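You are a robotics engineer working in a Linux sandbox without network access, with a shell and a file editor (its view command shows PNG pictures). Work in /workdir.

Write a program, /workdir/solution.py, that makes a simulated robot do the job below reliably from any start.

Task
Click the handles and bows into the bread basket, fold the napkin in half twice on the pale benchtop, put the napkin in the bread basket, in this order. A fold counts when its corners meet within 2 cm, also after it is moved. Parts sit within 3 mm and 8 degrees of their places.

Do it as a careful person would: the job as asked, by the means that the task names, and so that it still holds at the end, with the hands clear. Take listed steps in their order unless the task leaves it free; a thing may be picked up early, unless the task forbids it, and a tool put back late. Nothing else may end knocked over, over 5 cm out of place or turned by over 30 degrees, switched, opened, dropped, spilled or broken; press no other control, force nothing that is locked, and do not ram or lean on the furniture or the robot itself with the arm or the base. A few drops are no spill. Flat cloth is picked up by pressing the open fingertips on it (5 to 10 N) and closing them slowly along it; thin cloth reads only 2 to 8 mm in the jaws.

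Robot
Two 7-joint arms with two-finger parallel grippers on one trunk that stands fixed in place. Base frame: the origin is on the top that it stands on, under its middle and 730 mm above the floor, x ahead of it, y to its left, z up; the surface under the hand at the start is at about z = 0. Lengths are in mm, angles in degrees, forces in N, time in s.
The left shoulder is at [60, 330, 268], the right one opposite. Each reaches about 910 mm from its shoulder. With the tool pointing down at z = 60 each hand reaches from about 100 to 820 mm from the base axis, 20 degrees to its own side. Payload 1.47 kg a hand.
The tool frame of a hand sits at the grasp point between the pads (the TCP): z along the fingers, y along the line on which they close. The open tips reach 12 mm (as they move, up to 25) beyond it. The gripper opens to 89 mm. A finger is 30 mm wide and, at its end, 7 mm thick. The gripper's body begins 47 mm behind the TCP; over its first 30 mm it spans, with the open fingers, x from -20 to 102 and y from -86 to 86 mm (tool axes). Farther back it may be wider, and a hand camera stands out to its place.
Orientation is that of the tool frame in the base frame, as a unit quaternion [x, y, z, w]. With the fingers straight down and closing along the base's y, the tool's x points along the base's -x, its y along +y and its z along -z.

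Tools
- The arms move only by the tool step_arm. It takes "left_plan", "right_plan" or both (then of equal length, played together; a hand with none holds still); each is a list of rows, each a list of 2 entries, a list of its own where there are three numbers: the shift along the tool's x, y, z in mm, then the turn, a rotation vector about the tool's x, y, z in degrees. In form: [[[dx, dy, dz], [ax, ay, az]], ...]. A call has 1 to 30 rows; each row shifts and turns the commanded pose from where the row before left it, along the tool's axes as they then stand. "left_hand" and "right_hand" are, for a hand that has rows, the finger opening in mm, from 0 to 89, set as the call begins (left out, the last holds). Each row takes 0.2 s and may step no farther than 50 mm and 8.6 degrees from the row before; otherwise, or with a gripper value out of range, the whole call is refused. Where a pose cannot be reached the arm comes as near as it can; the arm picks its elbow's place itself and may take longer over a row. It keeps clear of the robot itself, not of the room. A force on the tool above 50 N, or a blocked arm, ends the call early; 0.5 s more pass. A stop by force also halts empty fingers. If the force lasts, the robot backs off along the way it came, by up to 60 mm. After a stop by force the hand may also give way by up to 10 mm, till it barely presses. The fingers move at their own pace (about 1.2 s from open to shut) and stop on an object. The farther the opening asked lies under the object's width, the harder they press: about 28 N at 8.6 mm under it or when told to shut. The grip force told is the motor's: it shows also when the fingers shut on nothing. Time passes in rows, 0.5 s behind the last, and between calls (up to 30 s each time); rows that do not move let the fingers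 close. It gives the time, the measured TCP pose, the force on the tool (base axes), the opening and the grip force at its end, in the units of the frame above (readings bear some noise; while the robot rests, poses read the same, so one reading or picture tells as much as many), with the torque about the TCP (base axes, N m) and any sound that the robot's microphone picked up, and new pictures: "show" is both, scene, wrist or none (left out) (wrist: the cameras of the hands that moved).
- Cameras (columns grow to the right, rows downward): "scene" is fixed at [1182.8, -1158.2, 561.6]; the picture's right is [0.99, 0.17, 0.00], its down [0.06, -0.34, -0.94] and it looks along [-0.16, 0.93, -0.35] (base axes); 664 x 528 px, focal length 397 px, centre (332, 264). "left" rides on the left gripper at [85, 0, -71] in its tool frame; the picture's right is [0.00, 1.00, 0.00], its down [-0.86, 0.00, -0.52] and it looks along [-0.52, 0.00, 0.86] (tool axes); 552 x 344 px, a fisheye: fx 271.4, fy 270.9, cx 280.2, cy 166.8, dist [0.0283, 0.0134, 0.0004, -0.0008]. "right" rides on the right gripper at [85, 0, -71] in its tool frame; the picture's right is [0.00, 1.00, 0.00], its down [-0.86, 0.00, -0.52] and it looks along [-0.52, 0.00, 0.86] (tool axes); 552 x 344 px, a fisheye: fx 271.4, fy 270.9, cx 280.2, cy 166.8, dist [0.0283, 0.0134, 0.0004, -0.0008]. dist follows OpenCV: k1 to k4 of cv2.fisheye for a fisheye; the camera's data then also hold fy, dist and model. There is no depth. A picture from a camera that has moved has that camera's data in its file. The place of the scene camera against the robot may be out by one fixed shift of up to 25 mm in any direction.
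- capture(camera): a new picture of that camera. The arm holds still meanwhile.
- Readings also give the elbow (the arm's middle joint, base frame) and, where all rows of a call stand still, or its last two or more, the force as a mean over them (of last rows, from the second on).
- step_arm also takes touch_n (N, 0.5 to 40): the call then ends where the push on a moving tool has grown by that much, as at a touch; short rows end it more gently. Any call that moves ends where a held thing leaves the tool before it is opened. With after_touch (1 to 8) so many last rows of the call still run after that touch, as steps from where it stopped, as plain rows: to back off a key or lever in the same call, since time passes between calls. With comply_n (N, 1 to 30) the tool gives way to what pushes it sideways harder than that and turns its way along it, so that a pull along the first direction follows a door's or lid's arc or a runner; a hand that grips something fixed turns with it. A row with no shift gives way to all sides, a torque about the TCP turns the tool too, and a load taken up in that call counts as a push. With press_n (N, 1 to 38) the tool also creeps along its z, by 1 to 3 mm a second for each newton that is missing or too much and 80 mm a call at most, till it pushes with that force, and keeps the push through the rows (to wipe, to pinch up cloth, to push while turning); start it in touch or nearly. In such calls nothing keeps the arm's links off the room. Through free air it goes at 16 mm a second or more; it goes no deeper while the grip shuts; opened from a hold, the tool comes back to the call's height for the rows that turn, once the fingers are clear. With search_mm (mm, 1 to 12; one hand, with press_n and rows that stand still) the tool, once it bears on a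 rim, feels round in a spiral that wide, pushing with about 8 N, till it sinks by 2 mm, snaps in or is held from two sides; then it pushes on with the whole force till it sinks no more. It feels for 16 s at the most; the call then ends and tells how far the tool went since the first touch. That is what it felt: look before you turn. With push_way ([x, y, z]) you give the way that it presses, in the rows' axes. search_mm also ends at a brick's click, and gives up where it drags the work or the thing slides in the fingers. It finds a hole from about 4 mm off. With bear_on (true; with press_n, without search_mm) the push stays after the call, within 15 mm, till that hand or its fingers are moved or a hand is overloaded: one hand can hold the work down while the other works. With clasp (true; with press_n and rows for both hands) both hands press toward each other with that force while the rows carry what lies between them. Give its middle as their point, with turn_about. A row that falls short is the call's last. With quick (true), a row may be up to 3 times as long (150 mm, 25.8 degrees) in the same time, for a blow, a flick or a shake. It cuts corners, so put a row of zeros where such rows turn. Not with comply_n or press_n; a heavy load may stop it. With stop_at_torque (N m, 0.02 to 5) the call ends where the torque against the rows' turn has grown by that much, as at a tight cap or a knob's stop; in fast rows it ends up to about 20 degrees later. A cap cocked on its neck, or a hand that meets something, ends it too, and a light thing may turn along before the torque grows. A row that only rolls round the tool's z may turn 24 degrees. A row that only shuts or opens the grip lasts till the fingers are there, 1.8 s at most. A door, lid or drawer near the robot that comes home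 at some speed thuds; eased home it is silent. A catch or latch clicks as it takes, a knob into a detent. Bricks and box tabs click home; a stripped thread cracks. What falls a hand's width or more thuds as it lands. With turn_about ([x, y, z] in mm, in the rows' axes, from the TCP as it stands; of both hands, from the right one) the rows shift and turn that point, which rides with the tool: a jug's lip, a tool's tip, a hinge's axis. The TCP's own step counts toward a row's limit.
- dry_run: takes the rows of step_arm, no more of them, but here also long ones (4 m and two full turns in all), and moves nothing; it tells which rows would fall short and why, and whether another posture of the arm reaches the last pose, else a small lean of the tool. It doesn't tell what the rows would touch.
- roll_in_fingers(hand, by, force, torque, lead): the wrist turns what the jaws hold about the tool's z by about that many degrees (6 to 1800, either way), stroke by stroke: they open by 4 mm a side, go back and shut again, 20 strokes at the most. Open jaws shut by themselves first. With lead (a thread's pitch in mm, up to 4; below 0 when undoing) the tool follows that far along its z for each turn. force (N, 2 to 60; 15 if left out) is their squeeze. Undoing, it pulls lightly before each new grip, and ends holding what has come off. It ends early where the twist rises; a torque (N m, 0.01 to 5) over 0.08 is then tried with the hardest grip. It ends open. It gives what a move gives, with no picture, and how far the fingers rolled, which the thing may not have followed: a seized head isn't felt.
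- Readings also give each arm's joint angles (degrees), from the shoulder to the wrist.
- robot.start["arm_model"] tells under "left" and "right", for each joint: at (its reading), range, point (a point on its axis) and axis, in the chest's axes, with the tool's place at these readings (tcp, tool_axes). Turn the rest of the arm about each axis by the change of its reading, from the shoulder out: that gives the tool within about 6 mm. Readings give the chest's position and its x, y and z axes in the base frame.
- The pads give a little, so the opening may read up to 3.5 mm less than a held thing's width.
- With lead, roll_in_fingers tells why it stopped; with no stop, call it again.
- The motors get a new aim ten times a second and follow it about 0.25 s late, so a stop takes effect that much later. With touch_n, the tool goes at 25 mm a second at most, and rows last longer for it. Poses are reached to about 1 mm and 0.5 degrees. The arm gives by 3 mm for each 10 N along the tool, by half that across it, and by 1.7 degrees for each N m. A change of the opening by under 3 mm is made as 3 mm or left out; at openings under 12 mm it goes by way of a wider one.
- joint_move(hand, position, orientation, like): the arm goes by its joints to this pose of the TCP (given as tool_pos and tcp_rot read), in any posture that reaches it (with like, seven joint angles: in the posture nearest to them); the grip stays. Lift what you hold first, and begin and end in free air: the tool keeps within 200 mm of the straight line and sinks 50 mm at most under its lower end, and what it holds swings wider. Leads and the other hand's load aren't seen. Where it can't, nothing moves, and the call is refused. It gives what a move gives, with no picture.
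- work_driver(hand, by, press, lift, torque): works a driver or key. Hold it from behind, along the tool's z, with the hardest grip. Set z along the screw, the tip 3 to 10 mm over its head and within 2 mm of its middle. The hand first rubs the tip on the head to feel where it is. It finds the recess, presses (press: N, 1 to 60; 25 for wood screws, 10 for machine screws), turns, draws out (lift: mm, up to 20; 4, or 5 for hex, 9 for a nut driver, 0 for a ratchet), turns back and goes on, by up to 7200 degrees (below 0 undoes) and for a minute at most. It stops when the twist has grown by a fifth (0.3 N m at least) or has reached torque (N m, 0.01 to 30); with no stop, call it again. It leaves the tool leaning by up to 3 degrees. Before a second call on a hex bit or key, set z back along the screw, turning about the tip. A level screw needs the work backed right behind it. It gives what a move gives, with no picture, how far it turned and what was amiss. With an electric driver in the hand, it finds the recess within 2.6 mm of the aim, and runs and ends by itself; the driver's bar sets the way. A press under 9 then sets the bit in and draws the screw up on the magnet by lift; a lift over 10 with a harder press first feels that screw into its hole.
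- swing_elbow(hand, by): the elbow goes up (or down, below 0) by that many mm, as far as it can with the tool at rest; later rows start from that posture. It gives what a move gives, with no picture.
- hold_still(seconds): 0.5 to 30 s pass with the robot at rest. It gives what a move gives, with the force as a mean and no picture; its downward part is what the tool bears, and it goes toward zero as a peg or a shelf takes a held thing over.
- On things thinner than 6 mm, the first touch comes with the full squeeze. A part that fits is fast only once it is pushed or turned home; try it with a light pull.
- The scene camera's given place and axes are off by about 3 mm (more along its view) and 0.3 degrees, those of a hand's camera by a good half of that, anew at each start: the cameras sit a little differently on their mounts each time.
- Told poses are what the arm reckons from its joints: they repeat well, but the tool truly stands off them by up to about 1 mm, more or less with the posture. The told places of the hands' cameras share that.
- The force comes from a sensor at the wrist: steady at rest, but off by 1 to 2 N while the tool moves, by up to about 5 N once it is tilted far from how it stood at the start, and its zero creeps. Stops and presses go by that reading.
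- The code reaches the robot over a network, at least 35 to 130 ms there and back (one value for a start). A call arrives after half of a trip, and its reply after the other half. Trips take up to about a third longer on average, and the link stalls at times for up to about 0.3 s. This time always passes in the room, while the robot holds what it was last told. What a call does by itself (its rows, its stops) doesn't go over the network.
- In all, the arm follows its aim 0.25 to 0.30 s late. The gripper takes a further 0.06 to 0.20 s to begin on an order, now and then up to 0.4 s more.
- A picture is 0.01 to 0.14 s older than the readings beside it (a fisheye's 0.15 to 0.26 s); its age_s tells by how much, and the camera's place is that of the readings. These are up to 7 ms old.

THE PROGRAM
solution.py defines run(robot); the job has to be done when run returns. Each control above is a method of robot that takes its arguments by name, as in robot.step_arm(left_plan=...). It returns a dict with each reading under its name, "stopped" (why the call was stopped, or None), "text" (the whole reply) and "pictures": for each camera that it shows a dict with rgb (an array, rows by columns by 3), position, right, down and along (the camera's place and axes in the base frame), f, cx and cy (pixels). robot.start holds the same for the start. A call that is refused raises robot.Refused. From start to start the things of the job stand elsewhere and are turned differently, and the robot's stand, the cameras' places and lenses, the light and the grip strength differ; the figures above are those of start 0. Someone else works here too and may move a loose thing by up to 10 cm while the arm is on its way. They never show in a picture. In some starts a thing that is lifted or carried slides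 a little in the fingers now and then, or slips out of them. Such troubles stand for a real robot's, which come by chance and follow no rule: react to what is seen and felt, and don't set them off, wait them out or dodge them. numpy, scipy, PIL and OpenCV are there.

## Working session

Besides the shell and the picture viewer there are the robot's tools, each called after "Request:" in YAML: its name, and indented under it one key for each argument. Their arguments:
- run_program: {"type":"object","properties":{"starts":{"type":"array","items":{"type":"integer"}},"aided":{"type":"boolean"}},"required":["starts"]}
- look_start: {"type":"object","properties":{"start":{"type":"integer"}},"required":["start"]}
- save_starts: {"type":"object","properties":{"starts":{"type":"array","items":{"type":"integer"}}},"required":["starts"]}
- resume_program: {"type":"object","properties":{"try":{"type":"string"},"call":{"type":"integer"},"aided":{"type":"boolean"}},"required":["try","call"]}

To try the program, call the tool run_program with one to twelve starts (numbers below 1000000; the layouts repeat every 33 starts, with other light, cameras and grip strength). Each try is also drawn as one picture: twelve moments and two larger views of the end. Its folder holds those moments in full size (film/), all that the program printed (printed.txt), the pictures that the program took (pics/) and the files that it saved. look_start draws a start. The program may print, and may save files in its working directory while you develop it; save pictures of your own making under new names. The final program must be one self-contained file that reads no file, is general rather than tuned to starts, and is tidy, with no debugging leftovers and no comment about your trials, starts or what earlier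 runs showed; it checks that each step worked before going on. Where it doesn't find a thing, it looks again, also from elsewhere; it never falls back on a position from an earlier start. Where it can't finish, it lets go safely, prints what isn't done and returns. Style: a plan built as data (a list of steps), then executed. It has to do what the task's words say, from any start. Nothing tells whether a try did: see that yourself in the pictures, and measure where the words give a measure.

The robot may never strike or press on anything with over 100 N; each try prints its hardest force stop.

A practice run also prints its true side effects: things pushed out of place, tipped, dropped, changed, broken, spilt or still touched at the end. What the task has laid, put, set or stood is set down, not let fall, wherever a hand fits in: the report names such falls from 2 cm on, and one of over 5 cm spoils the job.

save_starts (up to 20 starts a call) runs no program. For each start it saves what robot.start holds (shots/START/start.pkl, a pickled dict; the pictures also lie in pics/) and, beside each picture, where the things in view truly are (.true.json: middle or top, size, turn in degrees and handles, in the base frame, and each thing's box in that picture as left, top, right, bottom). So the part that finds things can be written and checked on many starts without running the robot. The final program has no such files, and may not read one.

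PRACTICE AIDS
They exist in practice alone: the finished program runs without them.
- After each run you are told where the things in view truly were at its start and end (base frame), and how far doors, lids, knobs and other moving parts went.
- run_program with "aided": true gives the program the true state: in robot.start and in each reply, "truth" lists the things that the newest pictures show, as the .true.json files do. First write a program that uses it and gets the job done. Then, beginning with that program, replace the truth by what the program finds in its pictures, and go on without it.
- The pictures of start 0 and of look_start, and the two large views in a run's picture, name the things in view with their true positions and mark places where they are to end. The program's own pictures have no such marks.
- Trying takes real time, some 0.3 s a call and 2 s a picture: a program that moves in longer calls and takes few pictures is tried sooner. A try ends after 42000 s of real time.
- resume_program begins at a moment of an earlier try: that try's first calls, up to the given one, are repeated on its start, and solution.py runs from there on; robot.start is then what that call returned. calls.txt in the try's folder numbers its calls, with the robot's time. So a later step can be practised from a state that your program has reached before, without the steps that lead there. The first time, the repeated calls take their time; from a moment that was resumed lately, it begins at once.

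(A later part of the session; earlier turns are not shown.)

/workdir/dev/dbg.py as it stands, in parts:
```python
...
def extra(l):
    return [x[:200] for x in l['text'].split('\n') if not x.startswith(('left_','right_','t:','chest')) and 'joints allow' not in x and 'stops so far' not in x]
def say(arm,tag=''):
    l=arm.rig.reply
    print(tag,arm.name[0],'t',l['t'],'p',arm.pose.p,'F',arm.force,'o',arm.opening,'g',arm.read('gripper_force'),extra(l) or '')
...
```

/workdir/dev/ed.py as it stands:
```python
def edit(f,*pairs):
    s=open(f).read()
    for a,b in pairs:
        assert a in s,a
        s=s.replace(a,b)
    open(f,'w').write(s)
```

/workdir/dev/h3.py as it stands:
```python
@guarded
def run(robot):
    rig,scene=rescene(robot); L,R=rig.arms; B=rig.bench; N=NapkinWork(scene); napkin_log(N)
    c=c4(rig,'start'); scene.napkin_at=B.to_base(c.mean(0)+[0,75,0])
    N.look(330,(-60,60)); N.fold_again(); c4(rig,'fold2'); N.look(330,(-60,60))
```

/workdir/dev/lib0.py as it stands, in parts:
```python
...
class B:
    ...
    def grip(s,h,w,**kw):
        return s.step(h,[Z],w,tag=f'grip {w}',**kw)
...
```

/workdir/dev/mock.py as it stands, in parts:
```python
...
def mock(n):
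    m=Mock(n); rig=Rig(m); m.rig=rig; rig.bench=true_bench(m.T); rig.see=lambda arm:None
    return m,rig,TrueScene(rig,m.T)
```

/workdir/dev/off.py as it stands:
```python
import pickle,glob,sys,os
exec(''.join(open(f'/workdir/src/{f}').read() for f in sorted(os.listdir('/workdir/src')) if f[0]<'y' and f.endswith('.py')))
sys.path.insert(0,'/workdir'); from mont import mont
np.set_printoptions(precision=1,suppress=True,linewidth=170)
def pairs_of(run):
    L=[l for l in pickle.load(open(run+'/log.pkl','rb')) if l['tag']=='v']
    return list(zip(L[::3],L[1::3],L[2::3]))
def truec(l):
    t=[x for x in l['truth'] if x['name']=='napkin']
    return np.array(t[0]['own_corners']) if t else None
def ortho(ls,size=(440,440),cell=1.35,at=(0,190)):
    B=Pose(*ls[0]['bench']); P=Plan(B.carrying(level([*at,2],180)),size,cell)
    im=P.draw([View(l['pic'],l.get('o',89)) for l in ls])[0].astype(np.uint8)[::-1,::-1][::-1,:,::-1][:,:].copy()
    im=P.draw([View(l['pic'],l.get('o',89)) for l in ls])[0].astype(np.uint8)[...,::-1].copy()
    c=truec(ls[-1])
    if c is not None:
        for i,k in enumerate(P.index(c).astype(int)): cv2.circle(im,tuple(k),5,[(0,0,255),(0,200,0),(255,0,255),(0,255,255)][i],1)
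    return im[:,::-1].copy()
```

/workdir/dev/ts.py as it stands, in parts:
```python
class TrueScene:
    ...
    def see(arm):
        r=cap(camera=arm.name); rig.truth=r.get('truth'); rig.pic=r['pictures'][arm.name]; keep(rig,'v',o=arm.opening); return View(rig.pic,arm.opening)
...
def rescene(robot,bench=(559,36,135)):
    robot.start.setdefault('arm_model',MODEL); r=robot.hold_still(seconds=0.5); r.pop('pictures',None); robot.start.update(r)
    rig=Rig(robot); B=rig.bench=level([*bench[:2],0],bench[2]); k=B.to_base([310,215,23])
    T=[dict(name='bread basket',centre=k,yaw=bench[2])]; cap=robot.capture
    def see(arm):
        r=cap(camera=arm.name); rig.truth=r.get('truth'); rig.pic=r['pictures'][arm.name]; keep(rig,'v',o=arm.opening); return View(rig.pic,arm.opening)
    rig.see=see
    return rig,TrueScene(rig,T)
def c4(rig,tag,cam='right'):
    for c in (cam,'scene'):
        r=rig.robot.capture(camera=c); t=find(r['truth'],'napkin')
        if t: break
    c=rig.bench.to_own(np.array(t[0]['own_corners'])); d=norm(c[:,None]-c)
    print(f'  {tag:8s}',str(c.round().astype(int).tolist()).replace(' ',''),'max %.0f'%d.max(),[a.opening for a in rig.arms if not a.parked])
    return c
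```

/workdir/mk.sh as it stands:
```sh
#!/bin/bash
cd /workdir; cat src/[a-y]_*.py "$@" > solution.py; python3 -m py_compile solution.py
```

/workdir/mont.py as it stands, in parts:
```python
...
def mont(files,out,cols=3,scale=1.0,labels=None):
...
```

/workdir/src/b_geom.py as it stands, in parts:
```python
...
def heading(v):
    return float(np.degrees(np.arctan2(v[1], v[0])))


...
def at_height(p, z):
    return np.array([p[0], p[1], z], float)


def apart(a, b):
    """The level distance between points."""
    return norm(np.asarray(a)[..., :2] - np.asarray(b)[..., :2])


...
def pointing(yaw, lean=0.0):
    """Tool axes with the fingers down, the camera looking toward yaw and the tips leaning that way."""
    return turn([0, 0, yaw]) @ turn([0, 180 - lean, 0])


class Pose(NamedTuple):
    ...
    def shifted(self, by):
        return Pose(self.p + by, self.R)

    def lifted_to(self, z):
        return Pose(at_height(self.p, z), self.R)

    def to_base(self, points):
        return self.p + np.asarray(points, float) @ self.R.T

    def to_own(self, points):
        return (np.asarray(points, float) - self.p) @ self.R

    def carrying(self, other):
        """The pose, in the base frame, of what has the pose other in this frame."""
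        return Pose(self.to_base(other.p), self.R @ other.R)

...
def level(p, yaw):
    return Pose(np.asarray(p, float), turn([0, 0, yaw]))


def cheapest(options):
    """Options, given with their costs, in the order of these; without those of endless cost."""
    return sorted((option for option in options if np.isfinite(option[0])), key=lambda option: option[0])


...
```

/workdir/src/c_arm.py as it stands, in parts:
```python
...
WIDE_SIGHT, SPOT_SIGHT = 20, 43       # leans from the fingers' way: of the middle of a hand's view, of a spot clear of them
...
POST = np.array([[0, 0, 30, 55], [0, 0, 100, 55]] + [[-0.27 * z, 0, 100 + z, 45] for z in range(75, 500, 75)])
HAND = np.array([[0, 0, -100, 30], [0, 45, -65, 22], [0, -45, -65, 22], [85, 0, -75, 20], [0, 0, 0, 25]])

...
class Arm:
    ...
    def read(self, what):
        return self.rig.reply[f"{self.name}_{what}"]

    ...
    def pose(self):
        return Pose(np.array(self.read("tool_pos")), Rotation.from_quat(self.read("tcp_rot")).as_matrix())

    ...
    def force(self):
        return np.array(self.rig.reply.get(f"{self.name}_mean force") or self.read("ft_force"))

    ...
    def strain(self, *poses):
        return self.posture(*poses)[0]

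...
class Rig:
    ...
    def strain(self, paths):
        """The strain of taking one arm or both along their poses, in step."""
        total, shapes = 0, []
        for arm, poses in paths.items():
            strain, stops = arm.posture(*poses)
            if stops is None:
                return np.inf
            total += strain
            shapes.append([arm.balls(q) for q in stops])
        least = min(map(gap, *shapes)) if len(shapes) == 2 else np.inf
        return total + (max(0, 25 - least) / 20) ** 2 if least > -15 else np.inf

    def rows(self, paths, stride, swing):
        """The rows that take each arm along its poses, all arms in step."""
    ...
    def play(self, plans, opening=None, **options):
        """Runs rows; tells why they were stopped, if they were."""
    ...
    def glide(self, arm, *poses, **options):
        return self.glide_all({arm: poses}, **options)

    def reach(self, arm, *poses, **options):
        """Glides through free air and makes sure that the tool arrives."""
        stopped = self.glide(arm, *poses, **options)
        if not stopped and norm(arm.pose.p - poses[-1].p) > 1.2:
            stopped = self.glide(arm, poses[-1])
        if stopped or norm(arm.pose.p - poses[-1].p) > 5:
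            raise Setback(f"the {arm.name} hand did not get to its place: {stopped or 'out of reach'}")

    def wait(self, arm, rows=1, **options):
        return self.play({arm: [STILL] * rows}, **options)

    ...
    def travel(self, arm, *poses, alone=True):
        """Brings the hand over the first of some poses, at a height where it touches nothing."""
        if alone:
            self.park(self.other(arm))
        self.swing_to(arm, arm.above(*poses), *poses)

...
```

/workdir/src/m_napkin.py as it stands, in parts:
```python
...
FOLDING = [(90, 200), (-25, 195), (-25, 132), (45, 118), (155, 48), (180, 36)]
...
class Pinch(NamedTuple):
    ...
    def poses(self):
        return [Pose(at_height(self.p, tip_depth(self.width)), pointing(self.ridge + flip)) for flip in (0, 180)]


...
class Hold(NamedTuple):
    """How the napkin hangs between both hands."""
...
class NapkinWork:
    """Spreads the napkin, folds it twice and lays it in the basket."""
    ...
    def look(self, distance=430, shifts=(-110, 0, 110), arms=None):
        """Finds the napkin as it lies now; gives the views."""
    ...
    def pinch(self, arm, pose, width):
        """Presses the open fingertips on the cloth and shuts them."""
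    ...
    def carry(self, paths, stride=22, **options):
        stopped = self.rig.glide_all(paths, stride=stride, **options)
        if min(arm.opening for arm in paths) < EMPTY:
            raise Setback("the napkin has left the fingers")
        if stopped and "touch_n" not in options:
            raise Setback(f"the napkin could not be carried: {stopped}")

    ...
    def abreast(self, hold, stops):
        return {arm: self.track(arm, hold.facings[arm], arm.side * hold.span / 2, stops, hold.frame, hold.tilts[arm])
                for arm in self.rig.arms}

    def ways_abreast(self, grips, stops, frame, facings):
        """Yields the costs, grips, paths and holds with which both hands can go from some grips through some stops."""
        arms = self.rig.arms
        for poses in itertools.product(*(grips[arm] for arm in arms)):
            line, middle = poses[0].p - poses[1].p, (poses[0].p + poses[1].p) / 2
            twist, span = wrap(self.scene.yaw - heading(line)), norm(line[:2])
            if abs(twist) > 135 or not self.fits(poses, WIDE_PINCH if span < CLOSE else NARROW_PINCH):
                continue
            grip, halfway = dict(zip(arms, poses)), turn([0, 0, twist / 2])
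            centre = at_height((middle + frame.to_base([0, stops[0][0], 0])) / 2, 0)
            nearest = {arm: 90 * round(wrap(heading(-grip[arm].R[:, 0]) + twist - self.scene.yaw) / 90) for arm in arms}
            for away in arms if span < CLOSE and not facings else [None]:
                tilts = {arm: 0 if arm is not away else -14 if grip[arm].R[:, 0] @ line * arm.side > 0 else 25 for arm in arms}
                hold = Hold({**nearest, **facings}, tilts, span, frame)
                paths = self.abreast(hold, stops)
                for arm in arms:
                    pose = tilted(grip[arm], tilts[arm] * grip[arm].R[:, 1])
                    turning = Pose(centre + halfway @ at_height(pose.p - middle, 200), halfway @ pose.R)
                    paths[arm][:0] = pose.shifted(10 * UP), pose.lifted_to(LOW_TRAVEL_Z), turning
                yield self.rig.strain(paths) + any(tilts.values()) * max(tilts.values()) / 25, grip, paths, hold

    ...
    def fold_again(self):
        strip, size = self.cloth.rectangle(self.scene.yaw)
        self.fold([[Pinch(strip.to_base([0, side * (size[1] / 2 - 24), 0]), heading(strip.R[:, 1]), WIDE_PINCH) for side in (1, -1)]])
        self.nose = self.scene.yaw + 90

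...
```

```bash
cd /workdir && cat > dev/h4.py <<'E'
@guarded
def run(robot):
    rig,scene=rescene(robot); L,R=rig.arms; B=rig.bench
    say(L); say(R); R0=L.pose.R
    for p in ((-18,20,70),(-10,20,62),(-10,35,62),(-10,47,62),(-10,47,35)):
        rig.glide(L,Pose(B.to_base(p),R0)); print(p,B.to_own(L.pose.p),L.force,R.force,extra(rig.reply))
    rig.see(L)
E
./mk.sh dev/dbg.py dev/ts.py dev/nlog.py dev/h4.py
```

```text
(no output)
```

Request:
resume_program:
  try: "045_start13"
  call: 131
  aided: true

```text
start 13: the program ran to its end; ended at 275 s after 7 calls; force stops 0; side effects: bb cloth is still touched; picture: runs/047_start13/film.png
truly, at the start (base frame, mm): rope handle middle [762.0, -318.0, 44.0], turned 160.0 degrees; rope handle middle [714.0, -302.0, 44.0], turned 160.0 degrees; twine bow middle [643.0, -343.0, 18.0], turned 46.0 degrees; twine bow middle [622.0, -232.0, 25.0], turned 160.0 degrees; twine bow middle [538.0, -259.0, 20.0], turned -121.0 degrees; napkin middle [331.0, -230.0, 14.0], its own corners [[470.0, -168.0, 1.0], [417.0, -215.0, 1.0], [173.0, -256.0, 1.0], [355.0, -283.0, 1.0]], 26% lying open; pale benchtop top [276.0, -247.0, 0.0], turned 135.0 degrees; bread basket top [187.0, 103.0, 5.0], turned 135.0 degrees; bread basket middle [187.0, 103.0, 23.0], turned 135.0 degrees
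truly, at the end (base frame, mm): rope handle middle [762.0, -318.0, 44.0], turned 160.0 degrees; rope handle middle [714.0, -302.0, 44.0], turned 160.0 degrees; twine bow middle [643.0, -343.0, 18.0], turned 46.0 degrees; twine bow middle [622.0, -232.0, 25.0], turned 160.0 degrees; twine bow middle [538.0, -259.0, 20.0], turned -121.0 degrees; napkin middle [482.0, -56.0, 6.0], its own corners [[431.0, 91.0, 2.0], [424.0, 84.0, 1.0], [621.0, -121.0, 1.0], [624.0, -117.0, 2.0]], 41% lying open; pale benchtop top [276.0, -247.0, 0.0], turned 135.0 degrees; handle board middle [658.0, -282.0, 11.0], turned 160.0 degrees; bread basket middle [187.0, 103.0, 23.0], turned 135.0 degrees
 l t 269.1 p [542.4  -6.7  70. ] F [10.9  9.9 23.7] o 57.5 g 0.1 
 r t 269.1 p [449.7 -88.2  29. ] F [-7.2 -8.2 -1.2] o 2.4 g 27.7 
(-18, 20, 70) [-11.6  26.   57.2] [5.  4.9 5.9] [-4.9 -5.2 -1.3] []
(-10, 20, 62) [-9.2 24.3 58.3] [ 1.2  0.8 -0.5] [-0.8 -1.   0. ] []
(-10, 35, 62) [-9.3 32.7 62.3] [ 3.2  2.9 -1.3] [-3.2 -3.2  1. ] []
(-10, 47, 62) [-10.2  40.   61.3] [ 8.8  8.5 -2.3] [-8.4 -8.7  2.1] []
(-10, 47, 35) [-14.4  43.5  48. ] [10.8 12.7 14.3] [ -9.  -11.6   0.4] []
```

```bash
cd /workdir && python3 - <<'E'
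exec(open('/workdir/dev/ed.py').read())
edit('src/c_arm.py',("HAND = np.array([[0, 0, -100, 30], [0, 45, -65, 22], [0, -45, -65, 22], [85, 0, -75, 20], [0, 0, 0, 25]])",
"HAND = np.array([[0, 0, -110, 42], [0, 45, -65, 25], [0, -45, -65, 25], [78, 0, -80, 38], [0, 0, 0, 25]])"))
E
cat > /tmp/mf2.py <<'E'
exec(open('/workdir/dev/mock.py').read())
import time
for n in map(int,sys.argv[1:]):
    m,rig,scene=mock(n); N=NapkinWork(scene); B=rig.bench; t0=time.time()
    wa=N.ways_abreast
    def w2(*a):
        r=list(wa(*a)); print('  ',[(round(float(s),1),list(h.facings.values()),list(h.tilts.values())) for s,g,p,h in cheapest(r)[:5]]); return r
    N.ways_abreast=w2
    class C: pass
    try:
        N.cloth=C(); N.cloth.rectangle=lambda y:(B.carrying(level([0,105,0],0)),np.array([316,158])); N.fold_again(); print(n,' ok %.0fs'%(time.time()-t0))
    except Setback as e: print(n,' FAIL',e)
E
python3 /tmp/mf2.py 14 17 18 2 4 20
```

```text
   [(8.2, [0, 0], [0, -14])]
   [(13.4, [-180, -180], [0, 25])]
14  ok 4s
   [(13.6, [0, 0], [25, 0])]
   [(6.2, [-180, -180], [-14, 0]), (8.5, [-180, -180], [0, 25])]
17  ok 4s
   [(6.7, [0, 0], [0, -14]), (8.4, [0, 0], [25, 0])]
   [(7.9, [-180, -180], [-14, 0]), (10.2, [-180, -180], [0, 25])]
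18  ok 4s
   []
   [(8.7, [0, 0], [0, -14]), (9.0, [-180, 0], [0, -14]), (11.8, [-180, -180], [0, 25])]
2  ok 3s
   [(5.3, [0, 0], [0, -14]), (6.3, [0, 0], [25, 0])]
   [(6.0, [-180, -180], [-14, 0]), (8.0, [-180, -180], [0, 25])]
4  ok 3s
   [(6.6, [0, 0], [0, -14]), (7.7, [0, 0], [25, 0])]
   [(7.1, [-180, -180], [-14, 0]), (7.4, [-180, -180], [0, 25])]
20  ok 3s
```

```bash
cd /workdir && python3 - <<'E'
exec(open('/workdir/dev/ed.py').read())
edit('src/m_napkin.py',("0 if arm is not away else -14 if grip[arm].R[:, 0] @ line * arm.side > 0 else 25","0 if arm is not away else -24 if grip[arm].R[:, 0] @ line * arm.side > 0 else 32"),
("yield self.rig.strain(paths) + any(tilts.values()) * max(tilts.values()) / 25, grip, paths, hold","yield self.rig.strain(paths), grip, paths, hold"))
edit('src/c_arm.py',("return total + (max(0, 25 - least) / 20) ** 2 if least > -15 else np.inf","return total + (max(0, 25 - least) / 15) ** 2 if least > -5 else np.inf"))
E
python3 /tmp/mf2.py 14 17 18 2 4 20; ./mk.sh dev/dbg.py dev/ts.py dev/nlog.py dev/h3.py
```

```text
   [(5.9, [0, 0], [0, -24])]
   [(10.3, [-180, 0], [0, -24]), (10.9, [0, 0], [0, -24]), (11.1, [-180, -180], [0, 32])]
14  ok 4s
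   [(10.9, [-180, 0], [-24, 0]), (11.4, [-180, -180], [-24, 0])]
   [(4.7, [-180, -180], [-24, 0]), (7.4, [-180, -180], [0, 32])]
17  ok 4s
   [(4.1, [0, 0], [0, -24]), (6.7, [0, 0], [32, 0])]
   [(8.0, [-180, -180], [0, 32]), (8.8, [0, 0], [0, -24]), (9.2, [-180, 0], [0, -24])]
18  ok 4s
   []
   [(7.4, [0, 0], [0, -24]), (9.6, [-180, 0], [0, -24]), (10.0, [-180, -180], [0, 32]), (11.4, [0, 0], [32, 0])]
2  ok 3s
   [(3.0, [0, 0], [0, -24]), (4.9, [0, 0], [32, 0])]
   [(6.1, [-180, -180], [0, 32])]
4  ok 3s
   [(4.3, [0, 0], [0, -24]), (6.2, [0, 0], [32, 0])]
   [(6.0, [-180, -180], [0, 32]), (6.2, [-180, -180], [-24, 0])]
20  ok 3s
```

Request:
resume_program:
  try: "041_start13"
  call: 99
  aided: true

```text
start 13: the program ran to its end; ended at 306 s after 53 calls; force stops 0; side effects: none; picture: runs/048_start13/film.png
truly, at the start (base frame, mm): rope handle middle [762.0, -318.0, 44.0], turned 160.0 degrees; rope handle middle [714.0, -302.0, 44.0], turned 160.0 degrees; twine bow middle [643.0, -343.0, 18.0], turned 46.0 degrees; twine bow middle [622.0, -232.0, 25.0], turned 160.0 degrees; twine bow middle [538.0, -259.0, 20.0], turned -121.0 degrees; napkin middle [331.0, -230.0, 14.0], its own corners [[470.0, -168.0, 1.0], [417.0, -215.0, 1.0], [173.0, -256.0, 1.0], [355.0, -283.0, 1.0]], 26% lying open; pale benchtop top [276.0, -247.0, 0.0], turned 135.0 degrees; bread basket top [187.0, 103.0, 5.0], turned 135.0 degrees; bread basket middle [187.0, 103.0, 23.0], turned 135.0 degrees
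truly, at the end (base frame, mm): rope handle middle [762.0, -318.0, 44.0], turned 160.0 degrees; rope handle middle [714.0, -302.0, 44.0], turned 160.0 degrees; twine bow middle [643.0, -343.0, 18.0], turned 46.0 degrees; twine bow middle [622.0, -232.0, 25.0], turned 160.0 degrees; twine bow middle [538.0, -259.0, 20.0], turned -121.0 degrees; napkin middle [473.0, -57.0, 7.0], its own corners [[442.0, 49.0, 1.0], [466.0, 41.0, 1.0], [487.0, 34.0, 4.0], [469.0, 40.0, 2.0]], 26% lying open; pale benchtop top [276.0, -247.0, 0.0], turned 135.0 degrees; bread basket middle [187.0, 103.0, 23.0], turned 135.0 degrees; lantern foot middle [389.0, -764.0, 83.0], turned 135.0 degrees; handle board middle [658.0, -282.0, 11.0], turned 160.0 degrees; wound flower pot middle [283.0, -657.0, 38.0], turned 135.0 degrees; dyed twine ball middle [432.0, -891.0, 34.0], turned -5.0 degrees
  start    [[141,26,3],[139,32,1],[-170,47,1],[-170,43,1]] max 312 [0.0, 35.6]
  NAP t238 [[141,26,3],[139,32,1],[-170,47,1],[-170,43,1]] d[6,312,312,310,310,4] area 0.52 rect [319. 156.]
   pinch r c2:193 [-11. 155.] 2.7
   pinch l c2:155 [-16.  47.] 2.7
   pair span 108 [0, 0] [0, -24] [2.4, 2.7]
  fold2    [[92,74,1],[69,62,1],[49,52,4],[66,61,2]] max 48 [33.5, 34.3]
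  NAP t306 [[92,74,1],[69,62,1],[49,52,4],[66,61,2]] d[25,48,28,22,3,19] area 0.27 rect [176. 160.]
```

```bash
cd /workdir && cat runs/048_start13/calls.txt | tail -34 | tr '\n' ';'; cat dev/va.py; python3 dev/va.py runs/048_start13 2>&1 | tail -2; python3 - <<'E'
exec(open('/workdir/dev/off.py').read())
L=pickle.load(open('runs/048_start13/log.pkl','rb'))
a=ortho(L[-2:],(360,300),0.7,(0,120)); b=L[-1]['pic']['rgb'][...,::-1]
cv2.imwrite('/tmp/m.png',np.hstack([a,cv2.resize(b,(int(552*a.shape[0]/344),a.shape[0]))]))
E
```

```text
119 237.6 s step_arm;120 237.8 s capture;121 245.9 s joint_move;122 250.1 s joint_move;123 250.2 s dry_run;124 252.1 s step_arm;125 254.8 s step_arm;126 256.1 s step_arm;127 262.0 s step_arm;128 263.1 s step_arm;129 264.8 s step_arm;130 269.1 s joint_move;131 269.3 s dry_run;132 271.2 s step_arm;133 272.3 s step_arm;134 273.8 s step_arm;135 275.0 s step_arm;136 278.3 s step_arm;137 279.4 s step_arm;138 284.0 s step_arm;139 287.5 s step_arm;140 288.8 s step_arm;141 293.0 s step_arm;142 294.7 s step_arm;143 296.4 s step_arm;144 296.6 s capture;145 298.3 s step_arm;146 300.4 s joint_move;147 301.9 s step_arm;148 303.2 s joint_move;149 304.3 s step_arm;150 304.4 s capture;151 306.1 s step_arm;152 306.3 s capture;exec(open('/workdir/dev/off.py').read())
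ims=[];labs=[]
for r in sys.argv[1:]:
    r,*k=r.split(':'); L=[l for l in pickle.load(open('/workdir/runs/'+r+'/log.pkl','rb')) if l['tag']=='v']
    G=[[L[0]]]
    for l in L[1:]:
        if l['t']-G[-1][-1]['t']<3: G[-1].append(l)
        else: G.append([l])
    G=[p for p,n in zip(G,G[1:]+[None]) if n is None or n[0]['t']-p[-1]['t']>10]
    for i,p in enumerate(G):
        if not k or str(i) in k[0].split(','): ims.append(ortho(p)); labs.append(f'{r[4:]} t{p[-1]["t"]:.0f}')
mont(ims,'/tmp/m.png',4,1,labs)
                                                 ~~~~^^^^^^^^^^^^^^^^^^^^^^^^^^^^^^^^^^^^
FileNotFoundError: [Errno 2] No such file or directory: '/workdir/runs/runs/048_start13/log.pkl'
```

View /tmp/m.png

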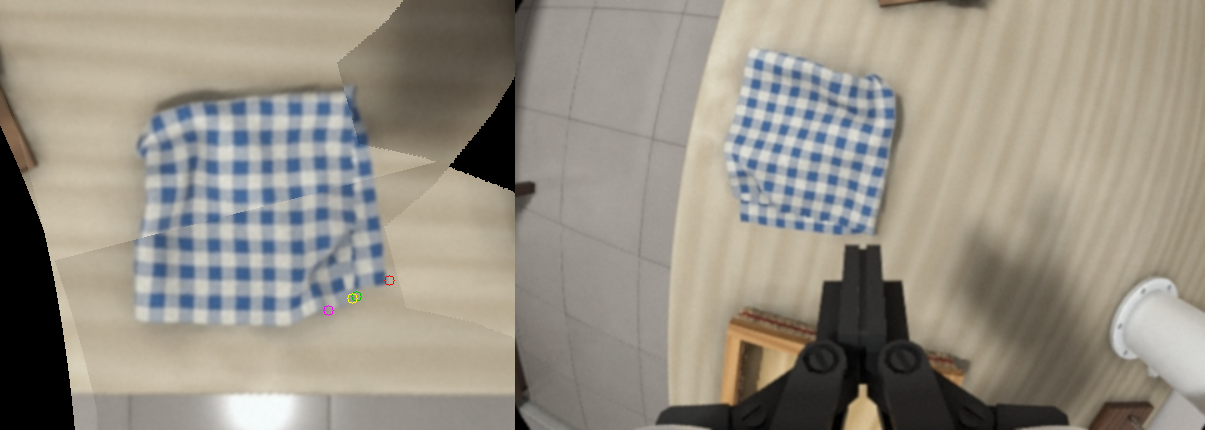

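```bash
cd /workdir && cat > dev/h4.py <<'E'
def shot(rig,tag):
    for c in ('left','right','scene'):
        r=rig.robot.capture(camera=c); cv2.imwrite(f'z_{tag}_{c}.png',r['pictures'][c]['rgb'][...,::-1])
@guarded
def run(robot):
    rig,scene=rescene(robot); L,R=rig.arms; B=rig.bench; N=NapkinWork(scene)
    hold=Hold({L:0,R:0},{L:0,R:-24},108,B); c4(rig,'lifted'); shot(rig,'a')
    for i,s in enumerate(FOLDING[1:]):
        N.carry(N.abreast(hold,[s]),stride=15); c4(rig,str(s)); print('   ',[(B.to_own(a.pose.to_base([0,0,25])).round(),(a.pose.R[:,2]@B.R).round(2)) for a in rig.arms])
        if i in(1,3): shot(rig,'bc'[i//2])
E
./mk.sh dev/dbg.py dev/ts.py dev/nlog.py dev/h4.py
```

```text
(no output)
```

Request:
resume_program:
  try: "048_start13"
  call: 138
  aided: true

```text
start 13: the program ran to its end; ended at 298 s after 21 calls; force stops 0; side effects: bb cloth is still touched; picture: runs/049_start13/film.png
truly, at the start (base frame, mm): rope handle middle [762.0, -318.0, 44.0], turned 160.0 degrees; rope handle middle [714.0, -302.0, 44.0], turned 160.0 degrees; twine bow middle [643.0, -343.0, 18.0], turned 46.0 degrees; twine bow middle [622.0, -232.0, 25.0], turned 160.0 degrees; twine bow middle [538.0, -259.0, 20.0], turned -121.0 degrees; napkin middle [331.0, -230.0, 14.0], its own corners [[470.0, -168.0, 1.0], [417.0, -215.0, 1.0], [173.0, -256.0, 1.0], [355.0, -283.0, 1.0]], 26% lying open; pale benchtop top [276.0, -247.0, 0.0], turned 135.0 degrees; bread basket top [187.0, 103.0, 5.0], turned 135.0 degrees; bread basket middle [187.0, 103.0, 23.0], turned 135.0 degrees
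truly, at the end (base frame, mm): rope handle middle [762.0, -318.0, 44.0], turned 160.0 degrees; rope handle middle [714.0, -302.0, 44.0], turned 160.0 degrees; twine bow middle [643.0, -343.0, 18.0], turned 46.0 degrees; twine bow middle [622.0, -232.0, 25.0], turned 160.0 degrees; twine bow middle [538.0, -259.0, 20.0], turned -121.0 degrees; napkin middle [473.0, -62.0, 9.0], its own corners [[447.0, 44.0, 1.0], [470.0, 35.0, 1.0], [489.0, 29.0, 2.0], [477.0, 33.0, 2.0]], 22% lying open; pale benchtop top [276.0, -247.0, 0.0], turned 135.0 degrees; bread basket top [187.0, 103.0, 5.0], turned 135.0 degrees; handle board middle [658.0, -282.0, 11.0], turned 160.0 degrees; bread basket middle [187.0, 103.0, 23.0], turned 135.0 degrees
  lifted   [[66,105,45],[46,108,39],[28,70,42],[38,78,41]] max 52 [2.4, 2.7]
  (-25, 195) [[64,-13,39],[45,-9,34],[20,-44,37],[28,-40,35]] max 54 [2.4, 2.7]
    [(array([ 55., -25., 169.]), array([-0., -0., -1.])), (array([-53., -25., 171.]), array([ 0.4, -0.2, -0.9]))]
  (-25, 132) [[65,-13,-23],[44,-6,-27],[19,-39,-28],[27,-35,-27]] max 53 [2.4, 2.7]
    [(array([ 54., -24., 108.]), array([-0.,  0., -1.])), (array([-54., -26., 107.]), array([ 0.4, -0.2, -0.9]))]
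  (45, 118) [[66,-13,-18],[43,-16,-25],[20,-23,-24],[30,-28,-18]] max 48 [2.4, 2.7]
    [(array([54., 45., 93.]), array([ 0.,  0., -1.])), (array([-55.,  45.,  94.]), array([ 0.4,  0. , -0.9]))]
  (155, 48) [[78,49,1],[56,39,1],[37,30,2],[49,37,2]] max 45 [2.4, 2.7]
    [(array([ 55., 155.,  23.]), array([ 0.,  0., -1.])), (array([-53., 155.,  22.]), array([ 0.4, -0. , -0.9]))]
  (180, 36) [[85,74,1],[62,64,1],[45,54,2],[56,60,2]] max 45 [2.4, 3.2]
    [(array([ 54., 180.,  11.]), array([-0., -0., -1.])), (array([-54., 179.,  12.]), array([ 0.4, -0. , -0.9]))]
```

```bash
cd /workdir && d=$(ls -d runs/* | tail -1) && python3 - $d <<'E'
import cv2,sys,numpy as np
d=sys.argv[1]; rows=[]
for t in 'abc':
    s=cv2.imread(f'{d}/z_{t}_scene.png')[130:330,30:330]
    rows.append(np.hstack([cv2.resize(cv2.imread(f'{d}/z_{t}_{c}.png'),(414,258)) for c in('left','right')]+[cv2.resize(s,(387,258))]))
cv2.imwrite('/tmp/m.png',np.vstack(rows))
E
```

```text
(no output)
```

View /tmp/m.png

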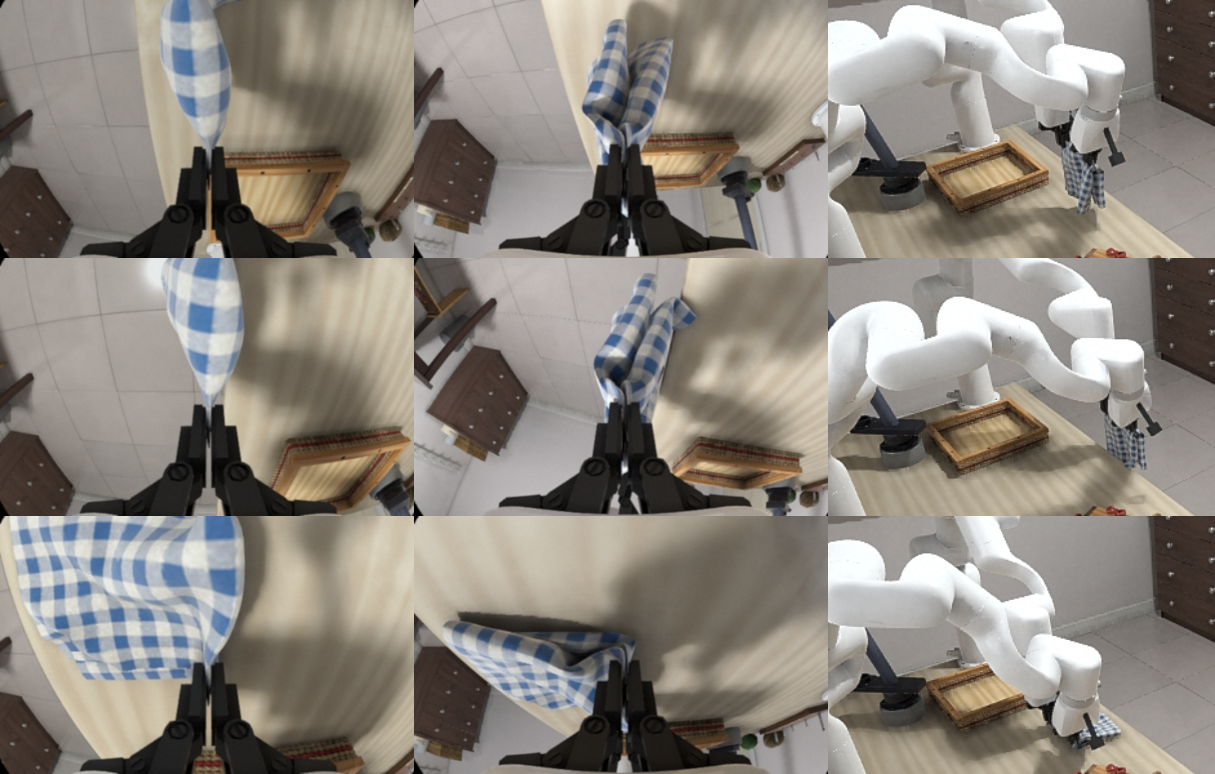

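```bash
cd /workdir && cat > dev/h4.py <<'E'
@guarded
def run(robot):
    rig,scene=rescene(robot); L,R=rig.arms; B=rig.bench; N=NapkinWork(scene); c4(rig,'lifted')
    def go(span,tl,tr,tag):
        N.carry(N.abreast(Hold({L:0,R:0},{L:tl,R:tr},span,B),[(60,200)]),stride=8); rig.wait(L,2); c4(rig,tag); print('     F',L.force@B.R,R.force@B.R,apart(L.pose.p,R.pose.p))
    def shake(d,n,tag):
        plans={a:[[(s*np.array(d)@B.R.T@a.pose.R).tolist(),[0,0,0]] for s in [0.5]+[-1,1]*n+[-0.5]] for a in rig.arms}
        rig.play(plans); rig.wait(L,4); c4(rig,tag)
    go(108,0,-24,'same'); go(114,0,-24,'114'); go(120,0,-24,'120'); go(120,0,-14,'t14')
    shake([0,0,45],3,'shakez'); shake([0,45,0],3,'shakev'); shake([45,0,0],3,'shakeu'); go(120,14,-14,'both14');go(120,28,0,'l28')
E
./mk.sh dev/dbg.py dev/ts.py dev/nlog.py dev/h4.py
```

```text
(no output)
```

Request:
resume_program:
  try: "048_start13"
  call: 138
  aided: true

```text
start 13: the program ran to its end; ended at 313 s after 29 calls; force stops 0; side effects: bb cloth is still touched; picture: runs/050_start13/film.png
truly, at the start (base frame, mm): rope handle middle [762.0, -318.0, 44.0], turned 160.0 degrees; rope handle middle [714.0, -302.0, 44.0], turned 160.0 degrees; twine bow middle [643.0, -343.0, 18.0], turned 46.0 degrees; twine bow middle [622.0, -232.0, 25.0], turned 160.0 degrees; twine bow middle [538.0, -259.0, 20.0], turned -121.0 degrees; napkin middle [331.0, -230.0, 14.0], its own corners [[470.0, -168.0, 1.0], [417.0, -215.0, 1.0], [173.0, -256.0, 1.0], [355.0, -283.0, 1.0]], 26% lying open; pale benchtop top [276.0, -247.0, 0.0], turned 135.0 degrees; bread basket top [187.0, 103.0, 5.0], turned 135.0 degrees; bread basket middle [187.0, 103.0, 23.0], turned 135.0 degrees
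truly, at the end (base frame, mm): rope handle middle [762.0, -318.0, 44.0], turned 160.0 degrees; rope handle middle [714.0, -302.0, 44.0], turned 160.0 degrees; twine bow middle [643.0, -343.0, 18.0], turned 46.0 degrees; twine bow middle [622.0, -232.0, 25.0], turned 160.0 degrees; twine bow middle [538.0, -259.0, 20.0], turned -121.0 degrees; napkin middle [525.0, -11.0, 123.0], its own corners [[443.0, 27.0, 60.0], [467.0, 18.0, 50.0], [497.0, 40.0, 48.0], [483.0, 48.0, 55.0]], 10% lying open; pale benchtop top [276.0, -247.0, 0.0], turned 135.0 degrees; bread basket top [187.0, 103.0, 5.0], turned 135.0 degrees; handle board middle [658.0, -282.0, 11.0], turned 160.0 degrees; bread basket middle [187.0, 103.0, 23.0], turned 135.0 degrees
  lifted   [[66,105,45],[46,108,39],[28,70,42],[38,78,41]] max 52 [2.4, 2.7]
  same     [[64,71,45],[44,76,40],[23,37,43],[31,45,41]] max 52 [2.4, 2.7]
     F [-0.1 -0.3 -0.1] [-0.7 -0.4  0.2] 118.08988102288865
  114      [[64,68,45],[45,72,39],[26,36,41],[36,42,41]] max 49 [2.4, 2.7]
     F [-0.2 -0.5 -0.1] [-0.1 -0.4  0.1] 124.59253589200274
  120      [[66,66,46],[51,71,40],[30,42,40],[42,45,42]] max 44 [2.4, 3.2]
     F [-1.7 -0.5 -0. ] [ 1.3 -0.3 -0.2] 129.47219778778762
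  t14      [[66,65,43],[49,71,38],[28,51,36],[44,49,39]] max 41 [2.4, 2.7]
     F [ 0.7 -0.4 -2. ] [-1.  -0.3  1.9] 126.43195798531319
  shakez   [[68,65,43],[50,71,38],[29,53,36],[45,49,39]] max 41 [2.4, 2.7]
  shakev   [[68,68,43],[51,74,38],[28,58,36],[45,55,39]] max 41 [2.4, 2.7]
  shakeu   [[71,66,43],[53,71,38],[30,53,36],[45,52,38]] max 43 [2.4, 2.7]
  both14   [[76,76,52],[55,78,44],[44,42,44],[64,38,53]] max 47 [2.4, 2.7]
     F [-0.5 -0.1 -0.1] [-0.2 -0.2 -0.1] 130.46168019767342
  l28      [[76,88,60],[52,78,50],[47,41,48],[62,45,55]] max 57 [2.4, 2.7]
     F [-3.2 -0.3 -0.2] [ 2.4 -0.2  0.2] 131.44721373996484
```

```bash
cd /workdir; ls dev
```

```text
c1.py
c2.py
c3.py
cl.py
dbg.py
e1.py
e2.py
e3.py
e4.py
e5.py
e6.py
ed.py
f1.py
f2.py
f3.py
f4.py
f5.py
g1.py
g2.py
g3.py
h1.py
h2.py
h3.py
h4.py
kin.py
lib0.py
m1.py
m2.py
m3.py
mk_mock.py
mock.py
nlog.py
off.py
old_napkin.py
old_napkin2.py
old_napkin3.py
ts.py
va.py
vb.py
vc.py
```

```bash
cd /workdir && cat > dev/h5.py <<'E'
def shot(rig,tag,cams=('right','scene')):
    for c in cams:
        r=rig.robot.capture(camera=c); cv2.imwrite(f'z_{tag}_{c}.png',r['pictures'][c]['rgb'][...,::-1])
@guarded
def run(robot):
    rig,scene=rescene(robot); L,R=rig.arms; B=rig.bench; by=scene.yaw; N=NapkinWork(scene)
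    c=c4(rig,'start'); a,b=c[:2].mean(0),c[2:].mean(0); t=heading(a-b); F=level(at_height(a,0),t)   # x out of the near end
    P=min(Pinch(B.to_base(F.to_base([-IN,72,0])),by+t+90,W).poses(),key=R.strain); rig.travel(R,P); N.pinch(R,P,W); c=c4(rig,'pinched')
    far=F.to_own(c[2:].mean(0))[0]; end=far+IN+22; mid=(end-IN)/2; r=-IN-mid; print('far',far,'r',r)
    at=lambda x,z:Pose(B.to_base(F.to_base([x,72,z+25])),P.R)
    N.carry({R:[at(mid+r*np.cos(np.radians(g)),15+0.95*r*np.sin(np.radians(g))) for g in(20,45,70,90)]},stride=12); c4(rig,'top'); shot(rig,'a')
    N.carry({R:[at(mid+r*np.cos(np.radians(g)),10+0.95*r*np.sin(np.radians(g))) for g in(110,135,160,180)]},stride=12); c4(rig,'down'); shot(rig,'b')
    rig.wait(R,2,opening=24); c4(rig,'open'); shot(rig,'c')
    for d in (25,50,80):
        rig.glide(R,at(end-d,10),stride=8); c4(rig,f'sweep{d}'); shot(rig,f'd{d}')
    rig.glide(R,R.pose.lifted_to(150)); rig.look(B.to_base([-75,110,0]),300,(0,),[R],SPOT_SIGHT); shot(rig,'e')
W,IN=54,33
E
cat > dev/vz.py <<'E'
import cv2,sys,glob,os,numpy as np
sys.path.insert(0,'/workdir'); from mont import mont
d=sorted(glob.glob('/workdir/runs/*'))[-1] if len(sys.argv)<3 else '/workdir/runs/'+sys.argv[2]
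fs=sorted(glob.glob(f'{d}/z_*{sys.argv[1]}*.png'))
mont([cv2.resize(cv2.imread(f),(414,258)) for f in fs],'/tmp/m.png',3,1,[os.path.basename(f)[2:-4] for f in fs])
E
./mk.sh dev/dbg.py dev/ts.py dev/nlog.py dev/h5.py
```

```text
(no output)
```

Request:
resume_program:
  try: "041_start13"
  call: 99
  aided: true

```text
start 13: the program ran to its end; ended at 257 s after 41 calls; force stops 0; side effects: none; picture: runs/051_start13/film.png
truly, at the start (base frame, mm): rope handle middle [762.0, -318.0, 44.0], turned 160.0 degrees; rope handle middle [714.0, -302.0, 44.0], turned 160.0 degrees; twine bow middle [643.0, -343.0, 18.0], turned 46.0 degrees; twine bow middle [622.0, -232.0, 25.0], turned 160.0 degrees; twine bow middle [538.0, -259.0, 20.0], turned -121.0 degrees; napkin middle [331.0, -230.0, 14.0], its own corners [[470.0, -168.0, 1.0], [417.0, -215.0, 1.0], [173.0, -256.0, 1.0], [355.0, -283.0, 1.0]], 26% lying open; pale benchtop top [276.0, -247.0, 0.0], turned 135.0 degrees; bread basket top [187.0, 103.0, 5.0], turned 135.0 degrees; bread basket middle [187.0, 103.0, 23.0], turned 135.0 degrees
truly, at the end (base frame, mm): rope handle middle [762.0, -318.0, 44.0], turned 160.0 degrees; rope handle middle [714.0, -302.0, 44.0], turned 160.0 degrees; twine bow middle [643.0, -343.0, 18.0], turned 46.0 degrees; twine bow middle [622.0, -232.0, 25.0], turned 160.0 degrees; twine bow middle [538.0, -259.0, 20.0], turned -121.0 degrees; napkin middle [546.0, -102.0, 5.0], its own corners [[603.0, -77.0, 16.0], [600.0, -67.0, 15.0], [640.0, -109.0, 1.0], [644.0, -103.0, 1.0]], 24% lying open; pale benchtop top [276.0, -247.0, 0.0], turned 135.0 degrees; bread basket top [187.0, 103.0, 5.0], turned 135.0 degrees; handle board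 middle [658.0, -282.0, 11.0], turned 160.0 degrees; bread basket middle [187.0, 103.0, 23.0], turned 135.0 degrees
  start    [[141,26,3],[139,32,1],[-170,47,1],[-170,43,1]] max 312 [0.0, 35.6]
  pinched  [[148,48,6],[144,37,4],[-153,45,1],[-152,39,2]] max 302 [2.7]
far -293.00718392528205 r 102.50359196264102
  top      [[52,64,111],[51,54,103],[-146,44,1],[-143,38,2]] max 227 [2.7]
  down     [[-61,52,12],[-67,45,8],[-149,47,1],[-147,42,2]] max 89 [2.7]
  open     [[-62,49,5],[-66,44,6],[-149,47,1],[-147,42,2]] max 87 [23.5]
  sweep25  [[-97,39,11],[-91,43,11],[-149,47,1],[-148,42,1]] max 59 [23.5]
  sweep50  [[-100,44,15],[-95,45,14],[-153,46,1],[-152,40,1]] max 59 [23.5]
  sweep80  [[-111,49,16],[-102,44,15],[-160,45,1],[-158,38,1]] max 60 [23.5]
```

```bash
cd /workdir && python3 dev/vz.py right
```

```text
(no output)
```

View /tmp/m.png

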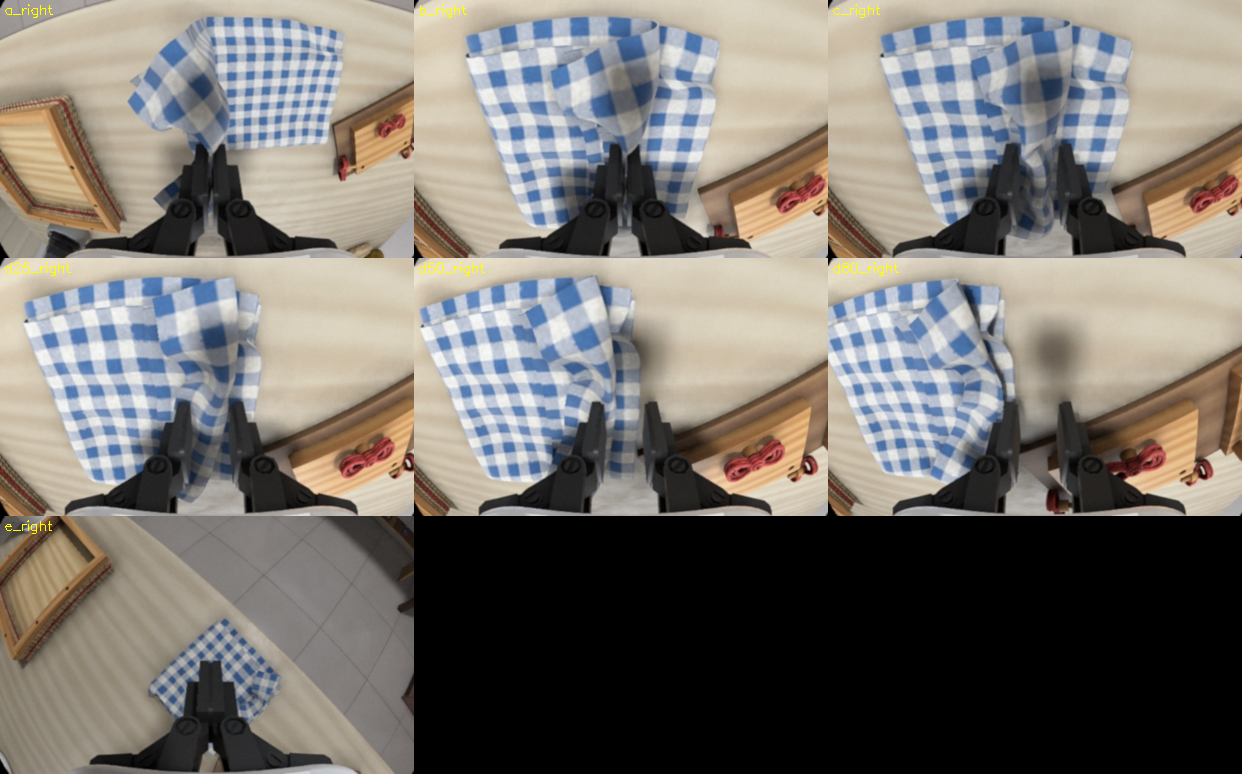

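```bash
cd /workdir && grep -n "" runs/051_start13/calls.txt | sed -n 100,128p | cut -d: -f2 | tr '\n' ';' && cat > dev/h6.py <<'E'
def shot(rig,tag,cams=('right',)):
    for c in cams:
        r=rig.robot.capture(camera=c); cv2.imwrite(f'z_{tag}_{c}.png',r['pictures'][c]['rgb'][...,::-1])
def overview(rig,tag,at,arm):
    rig.look(rig.bench.to_base(at),260,(0,),[arm]); cv2.imwrite(f'z_{tag}_right.png',rig.pic['rgb'][...,::-1])
@guarded
def run(robot):
    rig,scene=rescene(robot); L,R=rig.arms; B=rig.bench; by=scene.yaw; N=NapkinWork(scene)
    c4(rig,'start'); F=level(at_height(R.pose.p,0),heading(R.pose.R[:,1]))
    if F.R[:,0]@B.R[:,0]<0: F=F.carrying(level([0,0,0],180))
    rig.glide(R,R.pose.lifted_to(90)); c4(rig,'up')
    P=min([F.carrying(Pose(np.array([80,0,Z+12.6]),pointing(y))) for y in(0,180)],key=R.strain)
    rig.reach(R,P.lifted_to(80),opening=89); shot(rig,'a'); rig.reach(R,P)
    for d in (50,90,120,160):
        rig.glide(R,P.shifted(-d*F.R[:,0]),stride=10); c4(rig,f'rake{d}'); shot(rig,f'b{d:03}')
    overview(rig,'e',[-75,110,0],R)
Z=8
E
./mk.sh dev/dbg.py dev/ts.py dev/nlog.py dev/h6.py
```

```text
100 215.9 s hold_still;101 216.1 s capture;102 220.7 s joint_move;103 223.0 s joint_move;104 224.7 s step_arm;105 225.8 s step_arm;106 228.4 s step_arm;107 229.8 s step_arm;108 232.3 s step_arm;109 233.4 s step_arm;110 233.5 s capture;111 237.4 s step_arm;112 237.6 s capture;113 237.7 s capture;114 237.9 s capture;115 241.8 s step_arm;116 241.9 s capture;117 242.1 s capture;118 242.2 s capture;119 243.8 s step_arm;120 243.9 s capture;121 244.1 s capture;122 244.2 s capture;123 245.9 s step_arm;124 246.1 s capture;125 246.3 s capture;126 246.4 s capture;127 248.2 s step_arm;128 248.3 s capture;
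```

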